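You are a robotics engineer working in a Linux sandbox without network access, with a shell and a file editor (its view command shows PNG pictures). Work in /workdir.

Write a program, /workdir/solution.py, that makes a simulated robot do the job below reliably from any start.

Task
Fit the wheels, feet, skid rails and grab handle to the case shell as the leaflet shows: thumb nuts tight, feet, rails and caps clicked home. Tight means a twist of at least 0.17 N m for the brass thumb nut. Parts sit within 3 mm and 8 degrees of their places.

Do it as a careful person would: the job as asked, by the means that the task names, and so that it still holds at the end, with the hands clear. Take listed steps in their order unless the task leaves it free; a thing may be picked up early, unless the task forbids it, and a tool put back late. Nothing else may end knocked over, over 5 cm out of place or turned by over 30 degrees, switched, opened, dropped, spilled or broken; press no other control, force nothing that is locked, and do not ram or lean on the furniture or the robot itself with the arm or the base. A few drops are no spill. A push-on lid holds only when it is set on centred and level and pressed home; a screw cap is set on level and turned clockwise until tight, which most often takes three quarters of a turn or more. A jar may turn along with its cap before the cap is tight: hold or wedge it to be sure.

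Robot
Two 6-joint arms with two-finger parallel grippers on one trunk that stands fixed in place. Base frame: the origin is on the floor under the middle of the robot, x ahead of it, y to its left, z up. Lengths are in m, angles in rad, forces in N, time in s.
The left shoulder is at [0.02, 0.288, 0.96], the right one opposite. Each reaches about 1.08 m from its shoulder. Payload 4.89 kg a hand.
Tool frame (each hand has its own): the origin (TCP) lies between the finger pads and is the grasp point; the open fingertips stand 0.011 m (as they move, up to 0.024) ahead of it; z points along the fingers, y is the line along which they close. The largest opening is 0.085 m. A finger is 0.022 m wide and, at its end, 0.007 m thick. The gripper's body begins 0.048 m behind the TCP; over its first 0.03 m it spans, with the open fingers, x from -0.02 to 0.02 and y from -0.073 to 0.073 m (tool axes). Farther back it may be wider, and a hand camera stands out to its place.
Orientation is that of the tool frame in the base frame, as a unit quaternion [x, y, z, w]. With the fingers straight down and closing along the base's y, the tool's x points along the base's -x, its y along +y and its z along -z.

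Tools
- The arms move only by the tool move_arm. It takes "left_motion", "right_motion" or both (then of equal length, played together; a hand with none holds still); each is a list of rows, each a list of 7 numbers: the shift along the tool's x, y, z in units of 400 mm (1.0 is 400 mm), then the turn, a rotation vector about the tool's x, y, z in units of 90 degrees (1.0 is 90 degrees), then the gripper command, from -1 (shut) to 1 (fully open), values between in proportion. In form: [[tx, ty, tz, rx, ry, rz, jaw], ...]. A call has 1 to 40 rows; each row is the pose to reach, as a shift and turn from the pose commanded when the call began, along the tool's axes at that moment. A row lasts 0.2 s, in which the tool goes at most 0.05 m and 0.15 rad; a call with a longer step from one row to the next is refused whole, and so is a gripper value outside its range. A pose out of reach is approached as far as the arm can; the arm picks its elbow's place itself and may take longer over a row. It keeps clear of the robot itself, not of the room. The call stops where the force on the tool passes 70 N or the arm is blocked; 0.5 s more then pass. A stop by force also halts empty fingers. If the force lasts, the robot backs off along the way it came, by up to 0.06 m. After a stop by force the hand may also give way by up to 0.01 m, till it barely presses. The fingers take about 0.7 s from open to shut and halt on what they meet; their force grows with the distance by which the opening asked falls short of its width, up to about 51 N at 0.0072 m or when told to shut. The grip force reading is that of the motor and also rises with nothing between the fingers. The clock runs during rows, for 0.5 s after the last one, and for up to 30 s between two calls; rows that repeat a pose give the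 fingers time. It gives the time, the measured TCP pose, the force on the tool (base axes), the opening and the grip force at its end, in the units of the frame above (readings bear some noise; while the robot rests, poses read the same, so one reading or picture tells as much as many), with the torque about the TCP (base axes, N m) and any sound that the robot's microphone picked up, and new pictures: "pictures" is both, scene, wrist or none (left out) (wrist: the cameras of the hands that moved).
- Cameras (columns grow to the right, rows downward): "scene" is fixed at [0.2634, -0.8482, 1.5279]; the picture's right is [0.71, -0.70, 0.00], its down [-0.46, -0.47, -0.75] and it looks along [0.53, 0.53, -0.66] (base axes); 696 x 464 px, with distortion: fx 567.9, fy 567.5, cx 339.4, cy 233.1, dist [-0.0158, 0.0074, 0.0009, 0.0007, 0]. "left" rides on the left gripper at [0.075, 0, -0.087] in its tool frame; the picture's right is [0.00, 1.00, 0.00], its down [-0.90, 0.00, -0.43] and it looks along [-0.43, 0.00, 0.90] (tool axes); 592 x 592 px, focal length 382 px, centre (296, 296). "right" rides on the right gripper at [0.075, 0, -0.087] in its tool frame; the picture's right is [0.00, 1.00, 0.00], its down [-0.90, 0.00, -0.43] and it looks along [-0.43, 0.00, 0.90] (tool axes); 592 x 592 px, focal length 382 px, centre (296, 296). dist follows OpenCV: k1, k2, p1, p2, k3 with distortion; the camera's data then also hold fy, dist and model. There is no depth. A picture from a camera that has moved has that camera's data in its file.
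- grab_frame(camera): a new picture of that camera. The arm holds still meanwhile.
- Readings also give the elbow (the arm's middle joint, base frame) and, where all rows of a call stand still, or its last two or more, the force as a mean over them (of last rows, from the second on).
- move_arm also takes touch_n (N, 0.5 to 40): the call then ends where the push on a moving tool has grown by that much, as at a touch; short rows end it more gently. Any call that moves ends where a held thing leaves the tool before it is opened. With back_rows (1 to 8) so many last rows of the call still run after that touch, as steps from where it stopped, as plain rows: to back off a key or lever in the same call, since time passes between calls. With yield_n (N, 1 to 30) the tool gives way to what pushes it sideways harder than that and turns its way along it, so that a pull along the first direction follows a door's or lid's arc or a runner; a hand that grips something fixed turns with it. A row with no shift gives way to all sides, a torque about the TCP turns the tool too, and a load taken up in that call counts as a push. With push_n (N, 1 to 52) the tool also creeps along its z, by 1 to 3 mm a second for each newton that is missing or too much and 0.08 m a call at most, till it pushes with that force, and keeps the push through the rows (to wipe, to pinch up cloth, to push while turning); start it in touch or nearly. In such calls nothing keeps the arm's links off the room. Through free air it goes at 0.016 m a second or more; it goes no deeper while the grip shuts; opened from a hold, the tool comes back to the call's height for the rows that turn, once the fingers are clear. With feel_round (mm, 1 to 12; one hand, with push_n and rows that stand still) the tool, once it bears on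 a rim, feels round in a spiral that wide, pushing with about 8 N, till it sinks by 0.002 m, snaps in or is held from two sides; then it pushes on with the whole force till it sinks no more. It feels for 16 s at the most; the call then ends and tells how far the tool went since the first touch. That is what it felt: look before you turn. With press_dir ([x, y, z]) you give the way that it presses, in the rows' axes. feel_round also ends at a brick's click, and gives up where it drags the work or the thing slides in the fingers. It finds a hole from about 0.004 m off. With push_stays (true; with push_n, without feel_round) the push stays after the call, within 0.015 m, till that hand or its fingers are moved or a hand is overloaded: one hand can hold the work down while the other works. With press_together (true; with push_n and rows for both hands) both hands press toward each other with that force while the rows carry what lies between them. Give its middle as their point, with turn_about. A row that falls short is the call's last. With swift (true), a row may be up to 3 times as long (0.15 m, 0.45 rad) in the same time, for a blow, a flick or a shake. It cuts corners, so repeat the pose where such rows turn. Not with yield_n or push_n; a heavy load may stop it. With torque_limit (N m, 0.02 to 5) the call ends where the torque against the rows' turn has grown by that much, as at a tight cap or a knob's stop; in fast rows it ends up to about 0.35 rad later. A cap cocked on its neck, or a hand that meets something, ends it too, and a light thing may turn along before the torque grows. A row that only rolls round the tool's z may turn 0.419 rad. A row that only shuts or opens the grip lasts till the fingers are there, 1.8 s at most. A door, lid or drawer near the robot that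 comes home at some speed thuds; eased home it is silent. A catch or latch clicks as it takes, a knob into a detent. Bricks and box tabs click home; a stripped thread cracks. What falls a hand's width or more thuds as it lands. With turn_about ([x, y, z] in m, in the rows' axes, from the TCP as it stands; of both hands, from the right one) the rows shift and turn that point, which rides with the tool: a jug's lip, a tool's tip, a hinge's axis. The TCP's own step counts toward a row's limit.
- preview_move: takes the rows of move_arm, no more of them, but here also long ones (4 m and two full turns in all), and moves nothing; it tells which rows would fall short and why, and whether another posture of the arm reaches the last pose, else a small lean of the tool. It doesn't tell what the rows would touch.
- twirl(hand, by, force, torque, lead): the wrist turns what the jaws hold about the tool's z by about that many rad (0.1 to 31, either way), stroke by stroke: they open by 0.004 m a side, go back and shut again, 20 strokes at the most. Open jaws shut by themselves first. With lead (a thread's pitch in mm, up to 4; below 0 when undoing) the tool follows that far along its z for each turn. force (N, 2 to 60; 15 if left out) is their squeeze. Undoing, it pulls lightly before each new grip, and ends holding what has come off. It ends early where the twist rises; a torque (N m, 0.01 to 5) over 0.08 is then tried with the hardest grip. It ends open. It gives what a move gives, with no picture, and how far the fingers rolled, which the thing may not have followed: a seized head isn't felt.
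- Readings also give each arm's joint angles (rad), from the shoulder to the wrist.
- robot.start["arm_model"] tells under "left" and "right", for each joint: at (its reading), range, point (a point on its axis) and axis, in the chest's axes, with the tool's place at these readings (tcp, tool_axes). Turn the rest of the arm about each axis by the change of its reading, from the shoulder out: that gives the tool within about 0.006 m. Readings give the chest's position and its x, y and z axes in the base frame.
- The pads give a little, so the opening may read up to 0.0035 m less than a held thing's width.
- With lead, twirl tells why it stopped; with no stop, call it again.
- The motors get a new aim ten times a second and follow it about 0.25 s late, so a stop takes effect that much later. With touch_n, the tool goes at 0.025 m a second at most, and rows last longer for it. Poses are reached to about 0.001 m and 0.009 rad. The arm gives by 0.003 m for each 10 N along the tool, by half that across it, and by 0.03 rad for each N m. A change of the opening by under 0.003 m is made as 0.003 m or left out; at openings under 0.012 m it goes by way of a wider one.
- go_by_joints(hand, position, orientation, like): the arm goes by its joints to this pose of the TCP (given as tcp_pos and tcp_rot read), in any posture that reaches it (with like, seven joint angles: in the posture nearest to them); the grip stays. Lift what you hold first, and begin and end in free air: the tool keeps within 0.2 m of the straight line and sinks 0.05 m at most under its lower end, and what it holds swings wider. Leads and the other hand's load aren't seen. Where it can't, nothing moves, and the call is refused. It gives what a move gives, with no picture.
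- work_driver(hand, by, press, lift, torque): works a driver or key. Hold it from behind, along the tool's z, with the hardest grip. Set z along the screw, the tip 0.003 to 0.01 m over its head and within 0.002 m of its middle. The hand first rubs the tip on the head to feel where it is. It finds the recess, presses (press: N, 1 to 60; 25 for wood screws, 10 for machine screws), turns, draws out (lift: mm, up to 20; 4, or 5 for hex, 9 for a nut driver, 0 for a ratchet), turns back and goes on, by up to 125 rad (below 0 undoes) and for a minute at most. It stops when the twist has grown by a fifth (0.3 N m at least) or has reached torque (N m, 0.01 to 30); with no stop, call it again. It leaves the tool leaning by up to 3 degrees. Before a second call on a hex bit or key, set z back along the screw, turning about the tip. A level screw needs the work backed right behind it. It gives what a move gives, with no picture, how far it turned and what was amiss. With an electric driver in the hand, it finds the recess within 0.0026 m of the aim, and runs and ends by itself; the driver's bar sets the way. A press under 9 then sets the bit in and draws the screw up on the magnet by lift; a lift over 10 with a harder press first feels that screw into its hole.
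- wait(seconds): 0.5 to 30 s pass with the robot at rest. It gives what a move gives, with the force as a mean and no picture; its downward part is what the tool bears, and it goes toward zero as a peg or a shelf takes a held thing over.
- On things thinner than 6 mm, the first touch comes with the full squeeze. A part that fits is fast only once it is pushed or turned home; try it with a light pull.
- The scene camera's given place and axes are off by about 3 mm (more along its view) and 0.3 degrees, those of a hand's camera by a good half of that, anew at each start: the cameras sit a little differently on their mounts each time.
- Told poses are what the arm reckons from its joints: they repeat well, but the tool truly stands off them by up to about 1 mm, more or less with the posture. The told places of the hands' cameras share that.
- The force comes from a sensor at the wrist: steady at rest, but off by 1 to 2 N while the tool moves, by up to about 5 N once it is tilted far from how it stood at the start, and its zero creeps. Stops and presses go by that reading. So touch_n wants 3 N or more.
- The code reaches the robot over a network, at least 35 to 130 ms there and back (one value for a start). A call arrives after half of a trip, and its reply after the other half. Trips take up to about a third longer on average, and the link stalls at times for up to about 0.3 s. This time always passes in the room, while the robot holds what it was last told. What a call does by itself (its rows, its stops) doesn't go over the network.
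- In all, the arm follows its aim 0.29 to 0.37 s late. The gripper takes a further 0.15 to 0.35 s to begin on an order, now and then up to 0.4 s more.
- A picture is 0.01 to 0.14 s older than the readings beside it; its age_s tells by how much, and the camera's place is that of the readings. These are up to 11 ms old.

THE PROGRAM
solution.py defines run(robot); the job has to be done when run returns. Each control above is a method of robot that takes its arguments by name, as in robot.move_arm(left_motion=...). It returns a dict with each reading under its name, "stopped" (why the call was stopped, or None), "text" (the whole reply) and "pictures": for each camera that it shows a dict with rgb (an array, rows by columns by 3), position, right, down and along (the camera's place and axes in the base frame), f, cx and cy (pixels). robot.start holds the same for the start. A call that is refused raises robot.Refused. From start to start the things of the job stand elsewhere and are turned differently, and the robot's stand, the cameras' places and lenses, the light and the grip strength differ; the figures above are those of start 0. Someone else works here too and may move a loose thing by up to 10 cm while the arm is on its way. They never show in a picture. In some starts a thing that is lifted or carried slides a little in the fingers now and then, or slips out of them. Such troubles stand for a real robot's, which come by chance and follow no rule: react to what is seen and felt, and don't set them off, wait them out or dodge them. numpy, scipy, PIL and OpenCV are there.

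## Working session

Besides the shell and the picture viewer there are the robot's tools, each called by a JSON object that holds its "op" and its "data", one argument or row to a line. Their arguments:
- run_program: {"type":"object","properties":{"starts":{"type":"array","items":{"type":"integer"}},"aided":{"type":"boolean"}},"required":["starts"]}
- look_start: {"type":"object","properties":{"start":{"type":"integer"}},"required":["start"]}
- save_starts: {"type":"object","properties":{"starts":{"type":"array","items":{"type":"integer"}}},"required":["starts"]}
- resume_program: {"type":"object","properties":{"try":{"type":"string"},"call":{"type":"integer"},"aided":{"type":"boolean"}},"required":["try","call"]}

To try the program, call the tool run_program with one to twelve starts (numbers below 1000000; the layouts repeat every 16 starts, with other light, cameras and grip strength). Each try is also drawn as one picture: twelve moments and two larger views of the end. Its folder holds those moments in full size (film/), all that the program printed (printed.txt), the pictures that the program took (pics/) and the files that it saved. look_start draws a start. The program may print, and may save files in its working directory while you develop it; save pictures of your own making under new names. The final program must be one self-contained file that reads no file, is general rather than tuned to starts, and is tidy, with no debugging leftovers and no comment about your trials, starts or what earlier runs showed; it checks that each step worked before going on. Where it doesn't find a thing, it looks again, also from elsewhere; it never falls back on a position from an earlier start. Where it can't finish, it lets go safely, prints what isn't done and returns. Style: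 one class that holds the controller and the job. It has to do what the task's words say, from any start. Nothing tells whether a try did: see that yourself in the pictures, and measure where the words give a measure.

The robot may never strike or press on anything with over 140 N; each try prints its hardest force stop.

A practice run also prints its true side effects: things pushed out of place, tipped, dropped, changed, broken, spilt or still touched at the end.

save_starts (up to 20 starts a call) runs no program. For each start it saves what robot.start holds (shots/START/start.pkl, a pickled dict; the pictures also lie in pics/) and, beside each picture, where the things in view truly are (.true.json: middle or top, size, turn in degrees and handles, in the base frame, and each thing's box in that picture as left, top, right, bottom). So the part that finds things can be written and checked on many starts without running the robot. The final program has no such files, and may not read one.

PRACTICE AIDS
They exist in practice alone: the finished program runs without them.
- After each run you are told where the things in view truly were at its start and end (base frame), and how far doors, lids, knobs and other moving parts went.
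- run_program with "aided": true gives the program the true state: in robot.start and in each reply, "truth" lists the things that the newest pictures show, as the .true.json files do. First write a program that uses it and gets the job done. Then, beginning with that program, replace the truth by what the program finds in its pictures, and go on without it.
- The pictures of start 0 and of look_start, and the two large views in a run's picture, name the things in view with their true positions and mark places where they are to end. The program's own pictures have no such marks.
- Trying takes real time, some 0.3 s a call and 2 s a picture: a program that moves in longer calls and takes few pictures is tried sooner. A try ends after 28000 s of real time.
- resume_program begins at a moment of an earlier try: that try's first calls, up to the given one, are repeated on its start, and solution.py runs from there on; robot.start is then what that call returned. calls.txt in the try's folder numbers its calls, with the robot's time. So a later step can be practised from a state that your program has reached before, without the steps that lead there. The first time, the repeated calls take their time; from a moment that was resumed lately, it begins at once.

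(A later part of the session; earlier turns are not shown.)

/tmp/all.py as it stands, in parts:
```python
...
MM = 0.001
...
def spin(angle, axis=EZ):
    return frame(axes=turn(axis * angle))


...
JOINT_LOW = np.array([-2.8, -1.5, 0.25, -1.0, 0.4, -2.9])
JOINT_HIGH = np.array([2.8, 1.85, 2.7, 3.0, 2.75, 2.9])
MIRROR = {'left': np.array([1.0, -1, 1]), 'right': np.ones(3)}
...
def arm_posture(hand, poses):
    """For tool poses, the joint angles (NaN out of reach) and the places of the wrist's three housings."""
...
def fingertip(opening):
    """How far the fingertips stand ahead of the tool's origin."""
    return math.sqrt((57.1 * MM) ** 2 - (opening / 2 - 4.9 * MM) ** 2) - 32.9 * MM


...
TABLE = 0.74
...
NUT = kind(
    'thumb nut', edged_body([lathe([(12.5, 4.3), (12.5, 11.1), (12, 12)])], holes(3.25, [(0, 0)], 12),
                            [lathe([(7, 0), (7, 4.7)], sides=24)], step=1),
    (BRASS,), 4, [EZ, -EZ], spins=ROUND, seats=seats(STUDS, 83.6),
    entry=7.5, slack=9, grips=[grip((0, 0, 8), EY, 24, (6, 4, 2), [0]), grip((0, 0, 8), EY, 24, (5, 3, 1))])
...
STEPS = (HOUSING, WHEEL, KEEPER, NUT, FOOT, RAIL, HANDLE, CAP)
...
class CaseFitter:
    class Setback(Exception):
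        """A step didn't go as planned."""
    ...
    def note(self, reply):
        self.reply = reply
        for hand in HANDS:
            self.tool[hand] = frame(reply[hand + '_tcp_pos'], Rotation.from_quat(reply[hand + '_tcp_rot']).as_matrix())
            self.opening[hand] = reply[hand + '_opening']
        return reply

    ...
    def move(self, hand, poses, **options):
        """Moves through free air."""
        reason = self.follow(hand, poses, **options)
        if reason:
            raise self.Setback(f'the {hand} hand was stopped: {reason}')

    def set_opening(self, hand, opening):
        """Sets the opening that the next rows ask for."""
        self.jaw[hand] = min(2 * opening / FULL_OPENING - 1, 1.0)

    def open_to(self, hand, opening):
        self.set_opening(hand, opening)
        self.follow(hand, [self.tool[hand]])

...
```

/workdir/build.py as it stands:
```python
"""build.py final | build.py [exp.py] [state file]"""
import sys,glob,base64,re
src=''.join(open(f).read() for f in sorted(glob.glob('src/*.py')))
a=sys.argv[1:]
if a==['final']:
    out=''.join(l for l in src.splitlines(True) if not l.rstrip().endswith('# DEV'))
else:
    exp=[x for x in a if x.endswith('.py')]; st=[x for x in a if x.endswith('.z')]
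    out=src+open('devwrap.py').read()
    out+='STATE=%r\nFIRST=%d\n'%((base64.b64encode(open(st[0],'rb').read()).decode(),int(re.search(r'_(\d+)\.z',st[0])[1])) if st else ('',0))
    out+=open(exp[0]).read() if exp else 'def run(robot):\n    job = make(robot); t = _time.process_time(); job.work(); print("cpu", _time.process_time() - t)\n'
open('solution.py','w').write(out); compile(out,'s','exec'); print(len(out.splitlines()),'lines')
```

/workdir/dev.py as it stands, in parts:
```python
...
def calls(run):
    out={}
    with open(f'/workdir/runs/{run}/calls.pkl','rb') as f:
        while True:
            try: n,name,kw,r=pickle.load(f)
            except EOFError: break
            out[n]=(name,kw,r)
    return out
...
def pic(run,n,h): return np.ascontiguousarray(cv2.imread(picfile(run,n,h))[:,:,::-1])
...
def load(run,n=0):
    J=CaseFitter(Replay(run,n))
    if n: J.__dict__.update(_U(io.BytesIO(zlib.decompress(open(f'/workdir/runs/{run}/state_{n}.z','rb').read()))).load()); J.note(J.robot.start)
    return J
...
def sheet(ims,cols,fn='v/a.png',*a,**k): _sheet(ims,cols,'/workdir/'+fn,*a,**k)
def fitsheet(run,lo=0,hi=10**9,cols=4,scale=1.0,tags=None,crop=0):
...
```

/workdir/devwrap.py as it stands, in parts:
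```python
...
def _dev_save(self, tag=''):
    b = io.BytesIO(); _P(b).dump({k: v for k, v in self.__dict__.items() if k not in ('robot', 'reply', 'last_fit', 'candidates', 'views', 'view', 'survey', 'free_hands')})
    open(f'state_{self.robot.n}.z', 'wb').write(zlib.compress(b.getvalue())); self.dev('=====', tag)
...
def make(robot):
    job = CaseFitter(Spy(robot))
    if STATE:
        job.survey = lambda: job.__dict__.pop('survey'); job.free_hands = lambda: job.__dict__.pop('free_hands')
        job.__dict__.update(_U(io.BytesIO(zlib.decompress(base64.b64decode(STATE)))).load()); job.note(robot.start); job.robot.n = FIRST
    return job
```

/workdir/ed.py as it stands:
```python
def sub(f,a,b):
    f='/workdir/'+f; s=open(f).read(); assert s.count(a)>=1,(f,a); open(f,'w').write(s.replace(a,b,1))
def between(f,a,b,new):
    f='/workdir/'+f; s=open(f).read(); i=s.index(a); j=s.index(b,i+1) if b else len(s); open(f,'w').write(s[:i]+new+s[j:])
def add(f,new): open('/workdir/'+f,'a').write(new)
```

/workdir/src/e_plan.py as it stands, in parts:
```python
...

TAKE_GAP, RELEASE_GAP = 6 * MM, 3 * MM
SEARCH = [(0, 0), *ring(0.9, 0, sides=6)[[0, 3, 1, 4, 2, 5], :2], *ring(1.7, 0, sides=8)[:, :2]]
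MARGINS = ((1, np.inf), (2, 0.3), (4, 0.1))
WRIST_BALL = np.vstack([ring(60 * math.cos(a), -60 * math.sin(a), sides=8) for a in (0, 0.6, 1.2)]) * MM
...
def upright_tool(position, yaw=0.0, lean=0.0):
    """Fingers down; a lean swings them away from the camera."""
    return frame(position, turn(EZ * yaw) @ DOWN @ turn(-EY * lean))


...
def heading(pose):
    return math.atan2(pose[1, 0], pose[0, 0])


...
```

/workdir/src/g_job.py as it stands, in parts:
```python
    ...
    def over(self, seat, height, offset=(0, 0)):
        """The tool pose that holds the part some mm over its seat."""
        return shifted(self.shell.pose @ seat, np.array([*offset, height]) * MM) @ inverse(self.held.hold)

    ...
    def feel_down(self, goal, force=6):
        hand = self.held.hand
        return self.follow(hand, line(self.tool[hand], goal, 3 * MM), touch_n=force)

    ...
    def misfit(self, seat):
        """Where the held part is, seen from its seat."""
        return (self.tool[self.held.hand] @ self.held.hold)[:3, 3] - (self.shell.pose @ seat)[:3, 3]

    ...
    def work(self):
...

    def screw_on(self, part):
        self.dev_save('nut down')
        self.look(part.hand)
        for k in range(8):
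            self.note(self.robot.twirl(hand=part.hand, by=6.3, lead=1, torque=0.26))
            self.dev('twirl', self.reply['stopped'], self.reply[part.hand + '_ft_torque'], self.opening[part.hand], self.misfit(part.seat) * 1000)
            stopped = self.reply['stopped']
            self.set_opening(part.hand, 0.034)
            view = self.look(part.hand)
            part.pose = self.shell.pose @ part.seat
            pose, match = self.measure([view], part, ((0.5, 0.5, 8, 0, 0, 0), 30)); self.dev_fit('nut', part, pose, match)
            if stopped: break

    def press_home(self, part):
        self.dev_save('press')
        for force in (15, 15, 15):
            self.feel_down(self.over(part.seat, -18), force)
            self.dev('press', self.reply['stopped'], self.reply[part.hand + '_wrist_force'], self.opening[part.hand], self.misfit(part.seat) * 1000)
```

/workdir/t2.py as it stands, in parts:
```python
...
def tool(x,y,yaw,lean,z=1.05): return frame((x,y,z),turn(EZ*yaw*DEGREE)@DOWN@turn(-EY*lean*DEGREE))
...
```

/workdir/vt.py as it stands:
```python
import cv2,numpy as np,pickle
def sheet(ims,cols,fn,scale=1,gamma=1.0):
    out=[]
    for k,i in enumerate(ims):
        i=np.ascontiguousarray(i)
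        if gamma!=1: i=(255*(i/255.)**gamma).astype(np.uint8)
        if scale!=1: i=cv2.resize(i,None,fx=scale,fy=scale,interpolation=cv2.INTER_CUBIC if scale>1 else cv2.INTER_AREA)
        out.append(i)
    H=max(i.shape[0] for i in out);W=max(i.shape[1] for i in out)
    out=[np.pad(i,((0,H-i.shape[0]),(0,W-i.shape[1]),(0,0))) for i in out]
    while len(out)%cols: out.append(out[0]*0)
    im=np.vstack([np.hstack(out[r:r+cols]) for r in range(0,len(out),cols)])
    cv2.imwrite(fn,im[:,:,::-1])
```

{"op": "resume_program", "data": {
  "try": "016_start19",
  "call": 150
}}

```text
start 19: the program ran to its end; ended at 522 s after 28 calls; force stops 0; side effects: tr nut3 is still touched; picture: runs/017_start19/film.png
truly, at the start (base frame, m): teal case shell middle [0.807, -0.113, 0.785], turned -87.0 degrees; black wheel housing middle [0.723, 0.142, 0.759], turned -86.0 degrees; orange case wheel middle [0.878, -0.349, 0.78], turned 178.0 degrees; grey axle keeper middle [0.894, 0.218, 0.759], turned -90.0 degrees; black wheel housing middle [0.713, 0.222, 0.759], turned -102.0 degrees; orange case wheel middle [0.875, -0.439, 0.78], turned 178.0 degrees; grey axle keeper middle [0.893, 0.128, 0.759], turned -90.0 degrees; black grab handle middle [0.753, -0.44, 0.757], turned 135.0 degrees; black case foot middle [0.976, -0.199, 0.754], turned -106.0 degrees; grey skid rail middle [0.95, 0.337, 0.748], turned -116.0 degrees; red handle cap middle [0.654, -0.314, 0.747], turned 74.0 degrees; black case foot middle [1.03, -0.54, 0.754], turned -53.0 degrees; grey skid rail middle [0.734, 0.349, 0.748], turned 33.0 degrees; red handle cap middle [0.754, -0.324, 0.747], turned -115.0 degrees; brass thumb nut middle [0.783, -0.565, 0.746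], turned -18.0 degrees; brass thumb nut middle [0.719, -0.545, 0.746], turned -30.0 degrees
truly, at the end (base frame, m): teal case shell middle [0.732, -0.113, 0.785], turned -98.0 degrees; black wheel housing middle [0.74, -0.251, 0.799], turned -98.0 degrees; orange case wheel middle [0.741, -0.251, 0.814], turned 172.0 degrees; grey axle keeper middle [0.779, 0.016, 0.821], turned -98.0 degrees; black wheel housing middle [0.78, 0.016, 0.799], turned -98.0 degrees; orange case wheel middle [0.78, 0.015, 0.814], turned 172.0 degrees; grey axle keeper middle [0.74, -0.251, 0.821], turned -98.0 degrees; black grab handle middle [0.753, -0.44, 0.757], turned 135.0 degrees; black case foot middle [0.976, -0.199, 0.754], turned -106.0 degrees; grey skid rail middle [0.95, 0.337, 0.748], turned -116.0 degrees; red handle cap middle [0.654, -0.314, 0.747], turned 74.0 degrees; black case foot middle [1.03, -0.54, 0.754], turned -53.0 degrees; grey skid rail middle [0.734, 0.349, 0.748], turned 33.0 degrees; red handle cap middle [0.754, -0.324, 0.747], turned -115.0 degrees; brass thumb nut middle [0.783, -0.565, 0.746], turned -18.0 degrees; brass thumb nut middle [0.719, -0.545, 0.746], turned -30.0 degrees
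853.5] [ 2.25 -3.31] -1.154 [2.1, 2.2, 0.4] [-0.07, -0.1, 0.02] 0.025
[159 488s] roll 0.25 None [ 792.2 -258.   853.5] [4.47 0.03] -0.902 [1.8, 1.5, 0.1] [-0.01, -0.13, 0.02] 0.025
[160 489s] roll 0.25 None [ 792.3 -258.   853.5] [ 2.56 -1.2 ] -0.651 [0.1, -0.3, 1.1] [0.05, -0.07, 0.03] 0.025
[161 491s] roll 0.25 None [ 792.3 -258.1  853.4] [ 4.34 -1.07] -0.405 [0.1, -0.2, 0.1] [0.06, -0.07, 0.01] 0.025
[162 493s] roll 0.25 None [ 792.4 -258.2  853.4] [ 4.37 -3.6 ] -0.154 [-0.6, -0.5, 0.3] [0.01, -0.12, 0.05] 0.025
[163 494s] roll 0.25 None [ 792.4 -258.3  853.4] [ 3.82 -6.11] 0.098 [-0.5, -0.6, 0.1] [0.04, -0.1, 0.03] 0.025
[164 496s] roll 0.25 None [ 792.4 -258.3  853.3] [ 1.06 -6.24] 0.346 [-0.4, -0.9, 0.3] [0.09, -0.08, 0.03] 0.025
[165 498s] roll 0.25 None [ 792.4 -258.4  853.1] [ 0.26 -6.32] 0.6 [-0.5, -0.6, 0.3] [0.02, -0.06, 0.03] 0.025
[166 499s] roll 0.13 None [ 792.4 -258.4  853.1] [-0.15 -6.32] 0.728 [-0.5, -0.3, 0.3] [-0.01, -0.09, 0.04] 0.025
[166 499s] total 5.777
[167 503s] roll -3.629 None [ 791.8 -258.2  860.7] [ 1.4  -6.17] -2.906 [-0.3, -0.8, 0.4] [0.08, -0.06, -0.01] 0.032
[168 505s] nut thumb nut e0.81 c0.96 [-0.2   0.16  1.13] [-0. -0.  0.] 
[168 505s] shell shell e0.69 c0.98 [-0.87  0.9   0.  ] [-0.    0.   -0.55] 
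[168 505s]    6dof [ 0.08  0.05 -0.  ] 0.017
[168 505s] ===== slow
[170 508s] roll 0.25 None [ 791.5 -258.3  853.8] [3.76 7.34] -2.649 [-0.5, -0.3, -0.1] [-0.03, -0.12, 0.04] 0.024
[171 510s] roll 0.25 None [ 791.6 -258.2  853.7] [3.95 4.94] -2.402 [-1.2, -0.7, 0.8] [0.05, -0.17, 0.02] 0.024
[172 511s] roll 0.25 None [ 791.6 -258.1  853.7] [4.53 4.41] -2.15 [-1.1, -0.7, 1.2] [0.06, -0.11, 0.02] 0.024
[173 513s] roll 0.25 None [ 791.7 -258.1  853.7] [2.89 7.72] -1.901 [2.4, 2.4, 0.1] [-0.07, -0.14, 0.04] 0.024
[174 515s] roll 0.25 None [ 791.7 -258.1  853.6] [5.34 5.96] -1.646 [2.9, 2.7, 0.6] [-0.06, -0.03, 0.04] 0.024
[175 517s] roll 0.25 None [ 791.8 -258.1  853.6] [3.21 5.45] -1.398 [2.8, 2.2, 0.1] [0.02, -0.04, 0.06] 0.024
[176 518s] roll 0.25 None [ 791.8 -258.3  853.6] [3.86 5.01] -1.152 [-0.3, -0.1, 0.3] [0.03, -0.17, 0.17] 0.024
  [177] move_arm: stopped in row 5 (right hand): the torque grew by the amount asked; the commanded pose is now the measured one
[177 521s] roll 0.25 stopped in row 5 (right hand): the torque grew by the amount asked; the commanded pose is now the measured one [ 791.7 -258.3  853.6] [3.55 1.85] -0.922 [-0.7, -0.3, 0.5] [0.06, -0.1, -0.27] 0.024
[177 521s] total 6.095
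[177 521s] ===== tight
```

```bash
cd /workdir && python - <<'E'
from ed import *
between('src/g_job.py',"    def screw_on(self, part):","    def press_home(self, part):",'''    def roll(self, hand, angle, step, before=(0,), after=(), **options):
        """Rolls the tool round its z, with some mm along it before and after. Gives the reason if it is stopped."""
        count = math.ceil(abs(angle) / step)
        rows = ([(depth, 0) for depth in before] + [(before[-1], angle * (k + 1) / count) for k in range(count)]
                + [(depth, angle) for depth in after])
        rows = [[0, 0, depth * MM / 0.4, 0, 0, turning / (math.pi / 2), self.jaw[hand]] for depth, turning in rows]
        return self.note(self.robot.move_arm(**{hand + '_motion': rows}, **options))['stopped']

    def screw_on(self, nut):
        """Turns a nut down stroke by stroke, the open fingers going back high enough to clear the wheel, and
        tightens it by the torque reading."""
        hand, height = nut.hand, self.misfit(nut.seat)[2]
        start, sweep = nut_stroke(hand, self.tool[hand][:2, 3], heading(self.shell.pose))
        self.roll(hand, wrist_turn(hand, self.tool[hand], start), 0.4)
        turns, snug = 0, False
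        while turns < height / THREAD_PITCH + 3:
            self.set_opening(hand, 0)
            if snug and self.tighten(hand):
                self.dev('tight', turns, height * 1000)  # DEV
                return
            step = 0.4 if turns + sweep / (2 * math.pi) < height / THREAD_PITCH - 1 else 0.12
            snug = self.roll(hand, sweep - wrist_turn(hand, start, self.tool[hand]), step, (0, 0.5), torque_limit=0.14)
            turned_by = wrist_turn(hand, start, self.tool[hand])
            turns += turned_by / (2 * math.pi)
            self.dev('stroke', turns, snug and snug[:60], self.reply[hand + '_wrist_force'], self.reply[hand + '_ft_torque'], self.opening[hand] * 1000)  # DEV
            if abs(self.opening[hand] - nut.width) > 3 * MM:
                raise self.Setback('the thumb nut is not in the fingers')
            self.set_opening(hand, nut.width + 2 * RELEASE_GAP)
            self.roll(hand, -turned_by, 0.4, (0, -7, -7), (-7,))
            self.move(hand, [start])
        raise self.Setback('the thumb nut does not get tight')

    def tighten(self, hand):
        """Grips and turns on in small steps. Tells whether the torque came up to that of a tight nut."""
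        self.open_to(hand, 0)
        zero = self.reply[hand + '_ft_torque'][2]
        for _ in range(12):
            self.roll(hand, 0.06, 0.06)
            self.dev('   twist', self.reply[hand + '_ft_torque'][2], zero)  # DEV
            if self.reply[hand + '_ft_torque'][2] - max(zero, 0) > TIGHT:
                return True
        return False

''')
add('src/e_plan.py','''

def wrist_turn(hand, start, end):
    """How far the wrist rolls about the tool's z between two poses."""
    first, last = arm_posture(hand, np.array([start, end]))[0][:, 5]
    return (last - first) * MIRROR[hand][1]


def nut_stroke(hand, stud, shell_heading):
    """The longest clockwise stroke on a stud that begins and ends with the fingers aside from the wheel: the tool's
    first pose and the angle."""
    aside = upright_tool((*stud, TABLE + 90.5 * MM + fingertip(NUT.grips[0].width)), shell_heading + math.pi / 2)
    roll = arm_posture(hand, aside)[0][5] * MIRROR[hand][1]
    first = roll % math.pi - math.pi
    begin, end = max(first - 0.55, JOINT_LOW[5] + 0.02), min(first + math.pi + 0.55, JOINT_HIGH[5] - 0.02)
    return aside @ spin(begin - roll), end - begin
''')
sub('src/e_plan.py',"TAKE_GAP, RELEASE_GAP = 6 * MM, 3 * MM\n","TAKE_GAP, RELEASE_GAP = 6 * MM, 3 * MM\nTHREAD_PITCH, TIGHT = 1 * MM, 0.26\n")
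between('src/g_job.py',"    def press_home(self, part):",None,'''    def press_home(self, part):
        self.dev_save('press')
        for force in (10, 10, 10, 10):
            self.feel_down(self.over(part.seat, -14), force)
            self.dev('press', self.reply['stopped'], self.reply[part.hand + '_wrist_force'], self.reply[part.hand + '_ft_torque'], self.opening[part.hand], self.misfit(part.seat) * 1000)
            self.dev(self.reply['text'].split('chest axes')[1][55:], [k for k in self.reply if not k.startswith(('left', 'right'))])
''')
E
cat > x4.py <<'E'
def run(robot):
    global STEPS
    J = make(robot)
    real = J.free_seats
    J.free_seats = lambda sort: [] if sort is NUT else real(sort)
    J.work()
E
sed -i "s/'survey', 'free_hands')/'survey', 'free_hands', 'free_seats')/" devwrap.py
python build.py x4.py runs/014_start19/state_110.z
```

```text
1592 lines
```

{"op": "resume_program", "data": {
  "try": "014_start19",
  "call": 110
}}

```text
start 19: the program ran to its end; ended at 771 s after 145 calls; force stops 0; side effects: tr foot1 is still touched; picture: runs/018_start19/film.png
truly, at the start (base frame, m): teal case shell middle [0.807, -0.113, 0.785], turned -87.0 degrees; black wheel housing middle [0.723, 0.142, 0.759], turned -86.0 degrees; orange case wheel middle [0.878, -0.349, 0.78], turned 178.0 degrees; grey axle keeper middle [0.894, 0.218, 0.759], turned -90.0 degrees; black wheel housing middle [0.713, 0.222, 0.759], turned -102.0 degrees; orange case wheel middle [0.875, -0.439, 0.78], turned 178.0 degrees; grey axle keeper middle [0.893, 0.128, 0.759], turned -90.0 degrees; black grab handle middle [0.753, -0.44, 0.757], turned 135.0 degrees; black case foot middle [0.976, -0.199, 0.754], turned -106.0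 degrees; grey skid rail middle [0.95, 0.337, 0.748], turned -116.0 degrees; red handle cap middle [0.654, -0.314, 0.747], turned 74.0 degrees; black case foot middle [1.03, -0.54, 0.754], turned -53.0 degrees; grey skid rail middle [0.734, 0.349, 0.748], turned 33.0 degrees; red handle cap middle [0.754, -0.324, 0.747], turned -115.0 degrees; brass thumb nut middle [0.783, -0.565, 0.746], turned -18.0 degrees; brass thumb nut middle [0.719, -0.545, 0.746], turned -30.0 degrees
truly, at the end (base frame, m): teal case shell middle [0.73, -0.119, 0.785], turned -98.0 degrees; black wheel housing middle [0.741, -0.256, 0.799], turned -97.0 degrees; orange case wheel middle [0.741, -0.256, 0.814], turned 173.0 degrees; grey axle keeper middle [0.776, 0.011, 0.821], turned -97.0 degrees; black wheel housing middle [0.776, 0.011, 0.799], turned -98.0 degrees; orange case wheel middle [0.776, 0.011, 0.814], turned 173.0 degrees; grey axle keeper middle [0.741, -0.256, 0.821], turned -98.0 degrees; black grab handle middle [0.753, -0.44, 0.757], turned 135.0 degrees; black case foot middle [0.673, 0.025, 0.814], turned 112.0 degrees; grey skid rail middle [0.95, 0.337, 0.748], turned -116.0 degrees; red handle cap middle [0.654, -0.314, 0.747], turned 74.0 degrees; black case foot middle [0.709, -0.629, 0.911], turned -77.0 degrees; grey skid rail middle [0.734, 0.349, 0.748], turned 33.0 degrees; red handle cap middle [0.754, -0.324, 0.747], turned -115.0 degrees; brass thumb nut middle [0.783, -0.565, 0.746], turned -18.0 degrees; brass thumb nut middle [0.719, -0.545, 0.746], turned -30.0 degrees
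.036
[219 717s] off [ 0.08  1.1  18.35]
[220 718s] down foot stopped in row 3 TOUCH [-0.34  1.33 17.52]
[222 720s] in hand foot e0.50 c0.95 [-0.2   0.12 -0.14] [ 0.37  0.17 -0.03] open 28.0
[222 720s] shell shell e0.83 c1.00 [-0.77  0.16 -0.  ] [-0.   -0.   -0.02] 
[222 720s]    6dof [-0.   -0.05  0.  ] -0.238
[224 722s] off [ 0.69  1.12 16.51]
[225 724s] down foot stopped in row 5 TOUCH [0.45 1.14 9.63]
[227 727s] in hand foot e0.50 c0.95 [-0.08 -0.38 -0.17] [ 0.37 -0.06  0.02] open 28.0
[227 727s] shell shell e0.86 c1.00 [-0.53 -0.93 -0.  ] [-0.   -0.    0.17] 
[227 727s]    6dof [ 0.   -0.03  0.  ] -0.279
[229 730s] off [-0.01 -0.13 18.38]
[230 732s] down foot stopped in row 3 TOUCH [ 0.    0.08 17.88]
[232 734s] in hand foot e0.50 c0.97 [ 0.14 -0.06 -0.  ] [1.01 0.2  0.  ] open 28.0
[232 734s] shell shell e0.88 c1.00 [-0.26 -0.01 -0.  ] [-0.   -0.    0.12] 
[232 734s]    6dof [-0.01 -0.03  0.  ] -0.237
[234 736s] off [ 0.19  1.68 15.95]
[235 738s] down foot stopped in row 5 TOUCH [0.4  1.7  9.45]
[237 741s] in hand foot e0.53 c0.96 [-0.22  0.01 -0.15] [ 0.51 -0.08  0.  ] open 28.0
[237 741s] shell shell e0.88 c1.00 [-0.25 -0.44 -0.  ] [-0. -0.  0.] 
[237 741s]    6dof [-0.   -0.05  0.  ] -0.279
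[239 744s] off [ 0.92 -0.04 16.53]
[240 745s] down foot stopped in row 5 TOUCH [ 0.66 -0.02 10.63]
[242 748s] in hand foot e0.32 c0.96 [-0.13  2.09  5.79] [0.61 0.27 0.01] open 28.0
[242 748s] shell shell e0.87 c1.00 [ 0.67 -0.97 -0.  ] [-0.   -0.   -0.26] 
[242 748s]    6dof [ 0.02 -0.14  0.  ] -0.355
[244 751s] off [ 0.92  1.73 17.67]
[245 752s] down foot stopped in row 3 TOUCH [ 0.94  1.72 17.43]
[247 755s] in hand foot e0.35 c0.95 [-0.25 -0.18  0.04] [1.51 0.75 0.  ] open 28.0
[247 755s] shell shell e0.52 c1.00 [-11.98   2.53   0.  ] [-0.    0.    4.47] 
[247 755s]    6dof [-0.11  0.06 -0.  ] 0.131
[249 758s] off [ 2.29  3.67 17.02]
[250 759s] down foot stopped in row 3 TOUCH [ 2.71  3.77 16.46]
[252 761s] in hand foot e0.37 c0.94 [-0.1   0.06 -0.19] [0.29 0.29 0.02] open 28.0
[252 761s] shell shell e0.39 c0.81 [-0.25  0.28  0.  ] [-0.   0.   0.2] 
Setback: the shell is not where it was
  [255] move_arm: the right forearm leant on something, up to 52 N | stops so far: 1 | stopped in row 14 (right hand): the arm was blocked (forearm on something outside); the commanded pose is now the measured one
Setback: the right hand was stopped: stopped in row 14 (right hand): the arm was blocked (forearm on something outside); the commanded pose is now the measured one
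```

```bash
cd /workdir && grep -v 6dof runs/018_start19/printed.txt | cut -c1-260 | head -150
```

```text
[110 0s] ===== survey
[110 0s] plan foot right 3.269 lean 43.262
[113 372s] seen foot e0.85 c0.98 [-0.29  0.85  0.  ] [-0.    0.   -0.03] 
[116 382s] gripped foot e0.33 c0.59 [-0.85  0.16 -0.36] [ 0.37 -0.19 -0.31] open 28.0
[118 391s] in hand foot e0.66 c0.96 [-0.77  0.99  3.77] [-1.86 -0.03 -0.22] open 28.0
[118 391s] shell shell e0.82 c0.99 [-1.71 -0.56  0.  ] [ 0.   -0.    0.14] 
[120 396s] in hand foot e0.66 c0.98 [ 0.11 -0.01 -0.14] [-0.    0.09 -0.1 ] open 28.0
[120 396s] shell shell e0.87 c0.99 [ 0.25 -0.26  0.  ] [ 0. -0. -0.] 
[122 398s] off [ 0.13  0.34 16.23]
[123 400s] down foot stopped in row 7 TOUCH [ 0.19 -0.14  5.91]
[123 400s] ===== press
[124 402s] press stopped in row 4 TOUCH [-2.0, 1.0, 3.3] [0.11, -0.13, 0.21] 0.028 [0.31 0.05 5.88]
[124 402s] topped in row 4 TOUCH ['stopped', 'text', 'time', 'chest position', 'chest axes', 'stopped in row 4 (right hand)', 'pictures']
[125 403s] press stopped in row 4 TOUCH [-2.5, 0.4, 3.8] [0.08, -0.17, 0.22] 0.028 [0.36 0.33 5.81]
[125 403s] 1.0]]
stopped in row 4 TOUCH ['stopped', 'text', 'time', 'chest position', 'chest axes', 'stopped in row 4 (right hand)', 'pictures']
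[126 404s] press stopped in row 4 TOUCH [-2.5, 0.7, 3.7] [0.06, -0.2, 0.25] 0.028 [0.16 0.43 5.81]
[126 404s] 1.0]]
stopped in row 4 TOUCH ['stopped', 'text', 'time', 'chest position', 'chest axes', 'stopped in row 4 (right hand)', 'pictures']
[127 405s] press stopped in row 4 TOUCH [-1.8, 0.9, 3.5] [0.05, -0.15, 0.2] 0.028 [0.25 0.25 5.76]
[127 405s] topped in row 4 TOUCH ['stopped', 'text', 'time', 'chest position', 'chest axes', 'stopped in row 4 (right hand)', 'pictures']
[130 410s] shell shell e0.84 c0.99 [0.07 0.27 0.  ] [ 0.   -0.   -0.04] 
[130 410s] fitted foot e0.72 c0.96 [0.25 0.31 6.7 ] [-0.52 -0.1   0.3 ] 
[130 410s] ===== foot
[130 410s] restage foot right 1.193 4.46
[131 417s] seen foot e0.84 c1.00 [-0.47  1.85  0.  ] [-0.   -0.   -0.44] 
[134 424s] gripped foot e0.57 c0.79 [-0.42 -0.4   0.73] [-0.2  -0.18  0.31] open 28.3
[137 435s] in hand foot e0.67 c0.99 [-1.75 -0.29  0.43] [0.98 0.   0.13] open 28.3
[139 439s] set down foot [ 0.71 -0.69  0.76] [ 1.    0.   -0.06] 1.972
[141 442s] plan foot right 3.266 lean 43.262
[142 446s] seen foot e0.80 c0.93 [ 2.72 -0.25  0.  ] [ 0.   -0.    0.51] 
[145 455s] gripped foot e0.29 c0.32 [-0.41  0.32  0.01] [-0.6  -0.03 -0.95] open 28.0
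Setback: the fingers missed the foot
[158 509s] missing []
    shell        0.90 up  1.00 [ 731.4 -114.6  785.5] -98.3
    housing      0.85 up  1.00 [778.4  15.5 799.3] 81.7
    housing      0.83 up  1.00 [ 739.5 -252.7  799.3] 81.7
    wheel        0.82 up -0.00 [ 739.5 -252.7  813.5] 171.7
    wheel        0.82 up -0.00 [778.4  15.5 813.5] -8.3
    keeper       0.87 up  1.00 [778.4  15.5 821. ] 81.7
    keeper       0.83 up  1.00 [ 739.5 -252.7  821. ] -98.3
    foot         0.88 up  1.00 [675.6  30.4 813. ] -68.3
    wheel rack   0.00 up  1.00 [ 874.1 -395.3  746. ] 88.2
    keeper rack  0.00 up  1.00 [893.  172.  748.5] 90.0
    thumb nut    0.84 up  1.00 [ 782. -566.  746.] -0.0
    cap          0.87 up  1.00 [ 753.3 -325.   747.5] -0.2
    thumb nut    0.83 up  1.00 [ 709.8 -344.3  746. ] 0.8
    thumb nut    0.79 up  1.00 [ 652.3 -374.   746. ] 0.3
    handle       0.76 up  1.00 [ 752.2 -441.3  756.8] 135.0
    rail         0.80 up  1.00 [735.4 347.7 747.9] 32.4
    rail         0.85 up  1.00 [951.  336.  747.9] 63.4
    cap          0.82 up  1.00 [ 652.6 -314.4  747.5] 2.6
    thumb nut    0.67 up  1.00 [ 718.  -546.2  746. ] -2.7
    foot         0.88 up -0.06 [ 714.3 -656.7  753.9] -90.1
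[158 509s] ===== survey
[158 509s] plan foot right 3.267 lean 43.262
[161 522s] seen foot e0.80 c0.94 [-0.   0.5  0. ] [ 0.  -0.   0.2] 
[164 531s] gripped foot e0.31 c0.54 [-0.63  0.23 -0.24] [-0.64 -0.04 -1.19] open 28.0
Setback: the fingers missed the foot
[177 585s] missing []
    shell        0.88 up  1.00 [ 731.5 -114.2  785.6] -98.2
    housing      0.85 up  1.00 [778.3  15.9 799.3] 81.8
    housing      0.83 up  1.00 [ 739.8 -252.3  799.3] 81.8
    wheel        0.82 up -0.00 [ 739.8 -252.3  813.5] 171.8
    wheel        0.82 up -0.00 [778.3  15.9 813.5] -8.2
    keeper       0.87 up  1.00 [778.3  15.9 821. ] 81.8
    keeper       0.83 up  1.00 [ 739.8 -252.3  821. ] -98.2
    foot         0.88 up  1.00 [675.5  30.7 813. ] -68.2
    wheel rack   0.00 up  1.00 [ 874.2 -395.3  746. ] 88.4
    keeper rack  0.00 up  1.00 [895.  172.  748.5] 90.0
    thumb nut    0.84 up  1.00 [ 782.  -565.5  746. ] 0.1
    cap          0.86 up  1.00 [ 753.1 -325.4  747.5] 0.3
    thumb nut    0.80 up  1.00 [ 709.6 -344.5  746. ] 0.6
    thumb nut    0.82 up  1.00 [ 651.9 -374.4  746. ] 0.2
    handle       0.71 up  1.00 [ 751.6 -441.   756.8] 134.8
    rail         0.81 up  1.00 [735.  348.3 747.9] 32.9
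    rail         0.85 up  1.00 [951.2 335.8 747.9] 63.5
    cap          0.84 up  1.00 [ 652.6 -315.   747.5] 2.5
    thumb nut    0.73 up  1.00 [ 718.  -545.8  746. ] -2.9
    foot         0.65 up -0.06 [ 711.1 -656.5  753.9] -88.5
[177 585s] ===== survey
[177 585s] plan foot right 3.266 lean 43.262
[180 598s] seen foot e0.80 c0.94 [-1.37  0.29  0.  ] [ 0.   -0.   -2.77] 
[183 606s] gripped foot e0.30 c0.30 [-0.68  0.15 -0.21] [-0.76  0.04 -1.72] open 28.0
Setback: the fingers missed the foot
[196 660s] missing []
    shell        0.88 up  1.00 [ 731.3 -114.6  785.5] -98.2
    housing      0.85 up  1.00 [778.4  15.5 799.3] 81.8
    housing      0.83 up  1.00 [ 739.5 -252.7  799.3] 81.8
    wheel        0.82 up -0.00 [ 739.5 -252.7  813.5] 171.8
    wheel        0.82 up -0.00 [778.4  15.5 813.5] -8.2
    keeper       0.87 up  1.00 [778.4  15.5 821. ] 81.8
    keeper       0.83 up  1.00 [ 739.5 -252.7  821. ] -98.2
    foot         0.88 up  1.00 [675.5  30.4 813. ] -68.2
    wheel rack   0.00 up  1.00 [ 874.  -395.3  746. ] 88.3
    keeper rack  0.00 up  1.00 [894.  173.  748.5] 90.0
    thumb nut    0.81 up  1.00 [ 781.7 -565.9  746. ] 0.2
    cap          0.86 up  1.00 [ 753.2 -325.1  747.5] 0.3
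    thumb nut    0.82 up  1.00 [ 709.8 -344.4  746. ] 0.6
    thumb nut    0.82 up  1.00 [ 652.4 -374.   746. ] 0.1
    handle       0.74 up  1.00 [ 751.9 -441.3  756.8] 134.9
    rail         0.79 up  1.00 [735.  348.2 747.9] 32.3
    rail         0.81 up  1.00 [951.4 336.1 747.9] 63.4
    cap          0.83 up  1.00 [ 652.6 -314.3  747.5] 2.2
    thumb nut    0.65 up  1.00 [ 717.9 -546.1  746. ] -2.9
    foot         0.85 up -0.06 [ 709.  -656.2  753.9] -91.7
[196 660s] ===== survey
[196 660s] plan foot right 3.267 lean 43.262
[199 673s] seen foot e0.79 c0.95 [-0.1   0.34  0.  ] [ 0.   -0.   -0.48] 
[202 682s] gripped foot e0.32 c0.60 [-0.62  0.16  0.08] [-0.75  0.02 -1.14] open 28.0
[205 695s] in hand foot e0.36 c0.91 [-0.83  2.46 10.42] [-1.72 -0.29 -0.04] open 28.0
[205 695s] shell shell e0.77 c1.00 [ 0.45  1.04 -0.  ] [ 0.   -0.   -0.17] 
[207 700s] in hand foot e0.34 c0.88 [ 0.1  -0.23  0.21] [-0.2   0.05 -0.  ] open 28.0
[207 700s] shell shell e0.85 c1.00 [-0.39  1.15  0.  ] [-0.    0.    0.36] 
[209 703s] off [ 0.19  0.31 20.41]
[210 704s] down foot stopped in row 3 TOUCH [ 0.29  0.04 20.88]
[212 707s] in hand foot e0.31 c0.92 [-0.2  -0.11 -0.26] [0.23 0.51 0.02] open 28.0
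[212 707s] shell shell e0.86 c1.00 [-0.76  0.06  0.  ] [-0.    0.    0.28] 
[214 710s] off [ 0.75  0.18 16.53]
[215 711s] down foot stopped in row 4 TOUCH [ 0.9   0.43 12.02]
[217 714s] in hand foot e0.47 c0.95 [ 0.13 -0.37 -1.85] [ 1.97 -0.27 -0.09] open 28.0
[217 714s] shell shell e0.83 c1.00 [-0.53 -0.29  0.  ] [-0.    0.    0.21] 
[219 717s] off [ 0.08  1.1  18.35]
[220 718s] down foot stopped in row 3 TOUCH [-0.34  1.33 17.52]
[222 720s] in hand foot e0.50 c0.95 [-0.2   0.12 -0.14] [ 0.37  0.17 -0.03] open 28.0
[222 720s] shell shell e0.83 c1.00 [-0.77  0.16 -0.  ] [-0.   -0.   -0.02] 
[224 722s] off [ 0.69  1.12 16.51]
[225 724s] down foot stopped in row 5 TOUCH [0.45 1.14 9.63]
[227 727s] in hand foot e0.50 c0.95 [-0.08 -0.38 -0.17] [ 0.37 -0.06  0.02] open 28.0
[227 727s] shell shell e0.86 c1.00 [-0.53 -0.93 -0.  ] [-0.   -0.    0.17] 
[229 730s] off [-0.01 -0.13 18.38]
[230 732s] down foot stopped in row 3 TOUCH [ 0.    0.08 17.88]
[232 734s] in hand foot e0.50 c0.97 [ 0.14 -0.06 -0.  ] [1.01 0.2  0.  ] open 28.0
[232 734s] shell shell e0.88 c1.00 [-0.26 -0.01 -0.  ] [-0.   -0.    0.12] 
[234 736s] off [ 0.19  1.68 15.95]
[235 738s] down foot stopped in row 5 TOUCH [0.4  1.7  9.45]
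[237 741s] in hand foot e0.53 c0.96 [-0.22  0.01 -0.15] [ 0.51 -0.08  0.  ] open 28.0
[237 741s] shell shell e0.88 c1.00 [-0.25 -0.44 -0.  ] [-0. -0.  0.] 
[239 744s] off [ 0.92 -0.04 16.53]
[240 745s] down foot stopped in row 5 TOUCH [ 0.66 -0.02 10.63]
[242 748s] in hand foot e0.32 c0.96 [-0.13  2.09  5.79] [0.61 0.27 0.01] open 28.0
[242 748s] shell shell e0.87 c1.00 [ 0.67 -0.97 -0.  ] [-0.   -0.   -0.26] 
[244 751s] off [ 0.92  1.73 17.67]
[245 752s] down foot stopped in row 3 TOUCH [ 0.94  1.72 17.43]
[247 755s] in hand foot e0.35 c0.95 [-0.25 -0.18  0.04] [1.51 0.75 0.  ] open 28.0
[247 755s] shell shell e0.52 c1.00 [-11.98   2.53   0.  ] [-0.    0.    4.47] 
[249 758s] off [ 2.29  3.67 17.02]
[250 759s] down foot stopped in row 3 TOUCH [ 2.71  3.77 16.46]
[252 761s] in hand foot e0.37 c0.94 [-0.1   0.06 -0.19] [0.29 0.29 0.02] open 28.0
[252 761s] shell shell e0.39 c0.81 [-0.25  0.28  0.  ] [-0.   0.   0.2] 
```

```bash
cd /workdir && cat > t.py <<'E'
from dev import *
R='018_start19'
fitsheet(R,113,207,4,0.8,tags=('gripped','in hand','fitted'))
c=calls(R)
for n in (120,122,123,124,125,253,254,255):
    nm,kw,r=c[n]; print(n,nm,r['time'],r['right_tcp_pos'],np.round(Rotation.from_quat(r['right_tcp_rot']).as_matrix()[:,2],2),r['right_wrist_force'],r['right_joint angles'],r['right_elbow'])
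print(c[124][2]['text'][-400:])
E
python t.py
```

```text
120 move_arm 395.8 [0.6709, 0.0422, 0.8466] [ 0.28 -0.7  -0.66] [-2.2, 0.8, 1.9] [0.698, 1.021, 0.0, 0.923, 1.604, 2.368, -1.103] [0.3331, -0.1819, 1.182]
122 move_arm 398.1 [0.6715, 0.043, 0.8399] [ 0.29 -0.7  -0.65] [-2.2, 1.0, 1.9] [0.7, 1.031, 0.0, 0.923, 1.611, 2.375, -1.096] [0.3341, -0.1799, 1.1782]
123 move_arm 400.1 [0.6717, 0.0425, 0.8296] [ 0.29 -0.7  -0.65] [-2.3, 0.9, 3.4] [0.7, 1.04, 0.0, 0.932, 1.635, 2.374, -1.108] [0.336, -0.178, 1.1749]
124 move_arm 401.5 [0.6717, 0.0429, 0.8295] [ 0.29 -0.7  -0.65] [-2.0, 1.0, 3.3] [0.702, 1.044, 0.0, 0.929, 1.63, 2.379, -1.103] [0.336, -0.178, 1.1739]
125 move_arm 402.8 [0.672, 0.043, 0.8295] [ 0.29 -0.7  -0.66] [-2.5, 0.4, 3.8] [0.7, 1.044, 0.0, 0.925, 1.628, 2.374, -1.108] [0.336, -0.178, 1.1739]
253 move_arm 762.8 [0.6351, -0.2308, 0.8688] [ 0.16 -0.81 -0.57] [-2.8, 1.6, 0.9] [0.417, 0.654, 0.0, 1.641, 1.981, 2.501, -1.203] [0.294, -0.3091, 1.297]
254 move_arm 767.7 [0.6907, -0.4476, 0.8727] [-0.59 -0.07 -0.8 ] [-0.4, 1.5, -1.0] [-0.188, 0.815, 0.0, 1.084, 1.285, 1.747, -0.374] [0.3652, -0.4711, 1.252]
255 move_arm 771.2 [0.7141, -0.6439, 0.9245] [-0.27  0.76 -0.59] [1.1, 2.2, -0.7] [-0.679, 1.018, 0.0, 0.654, 0.812, 1.136, 0.307] [0.346, -0.6421, 1.1829]
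4, 0.0, 0.929, 1.63, 2.379, -1.103]
right_elbow: [0.336, -0.178, 1.1739]
right joints allow a turn about the tool's z of: [4.014, -1.92]
chest position: [0.0001, 0.0, 0.9602]
chest axes: [[1.0, 0.0, 0.0], [0.0, 1.0, 0.0], [0.0, 0.0, 1.0]]
stopped in row 4 (right hand): the force on the tool changed by as much as was asked; the commanded pose now lies on the row's line, as far along as the tool got
```

View /workdir/v/a.png

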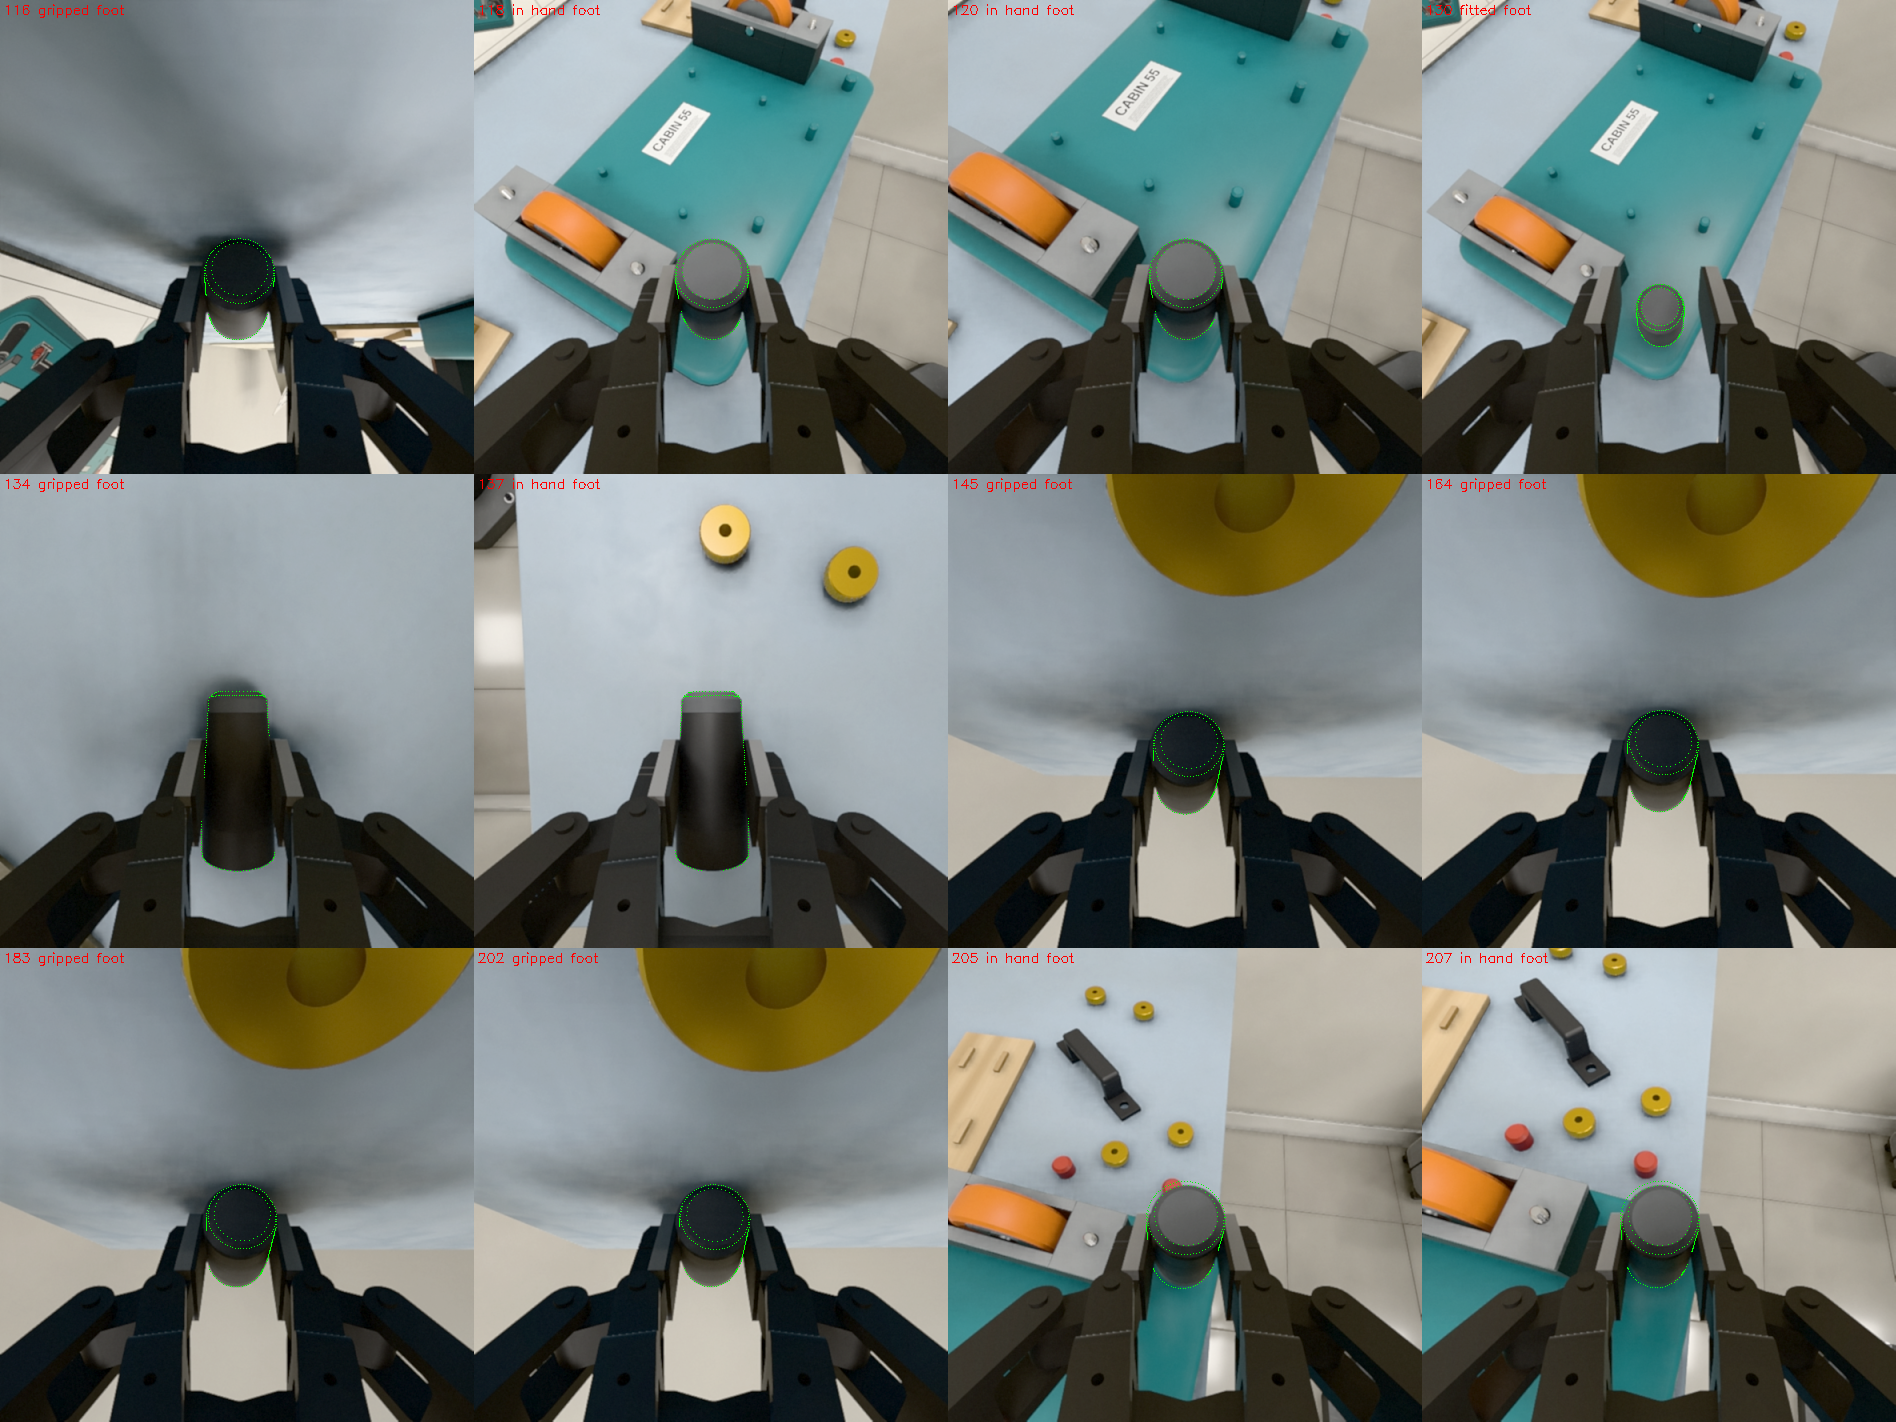

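View /workdir/runs/018_start19/film.png

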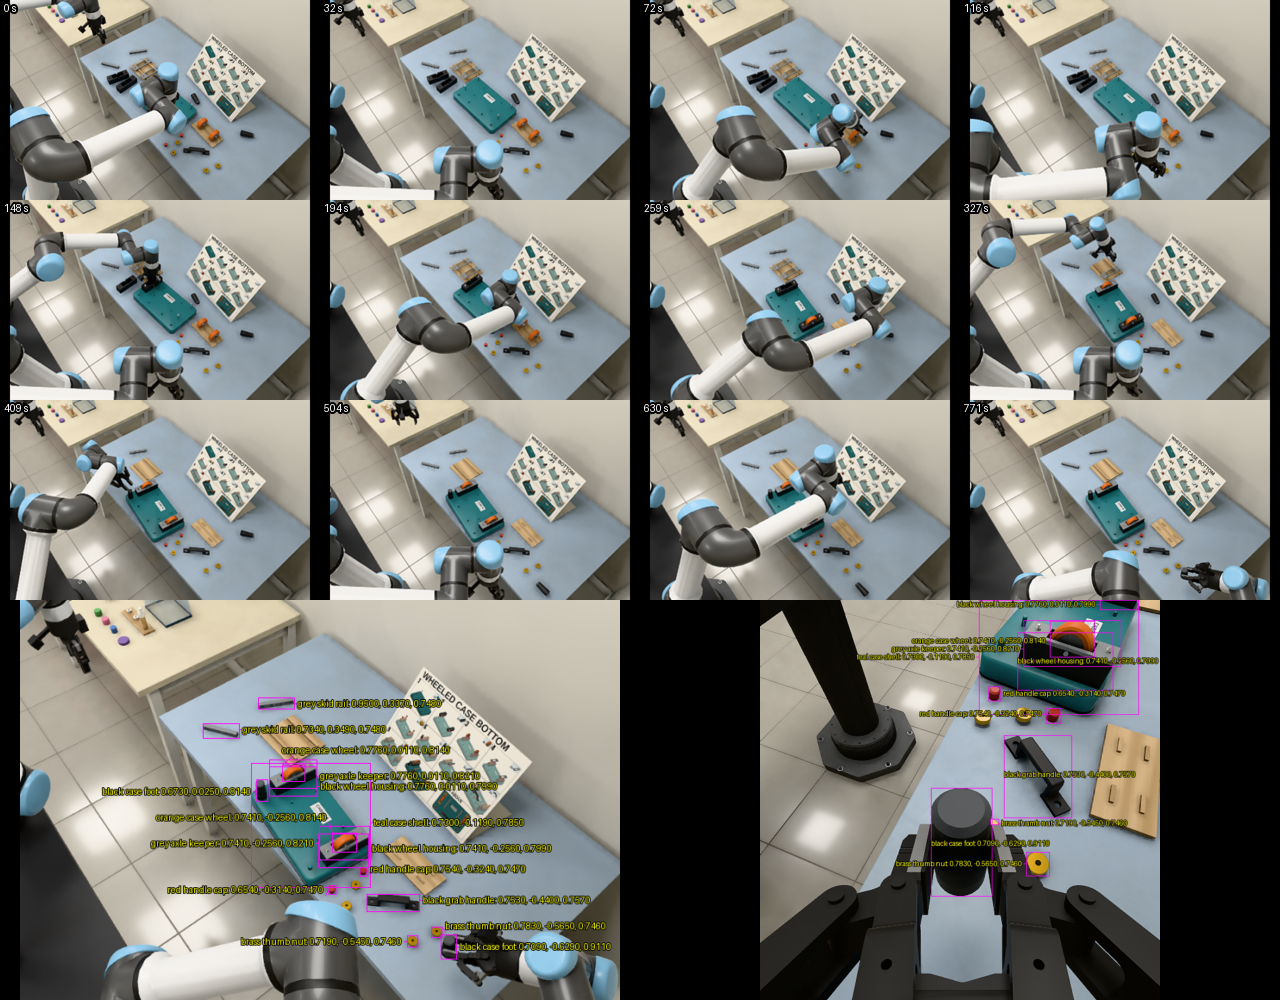

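```bash
cd /workdir && python - <<'E'
import json
for t in json.load(open('shots/3/pics/000_scene.true.json')) if True else []:
    print(t)
E
cat > t.py <<'E'
from dev import *
R='018_start19'
def crop(n,cx,cy,s=220,k=3,g=0.6):
    im=pic(R,n,'right')[cy-s//2:cy+s//2,cx-s//2:cx+s//2]; im=(255*(im/255.)**g).astype(np.uint8); return cv2.resize(im,None,fx=k*220/s,fy=k*220/s,interpolation=cv2.INTER_CUBIC)
sheet([crop(137,296,385,260),crop(120,296,360,180),crop(130,296,390,140),crop(113,296,250,200),crop(131,296,250,200),crop(142,296,250,200)],3,gamma=1)
E
python t.py
```

```text
time_s
things
```

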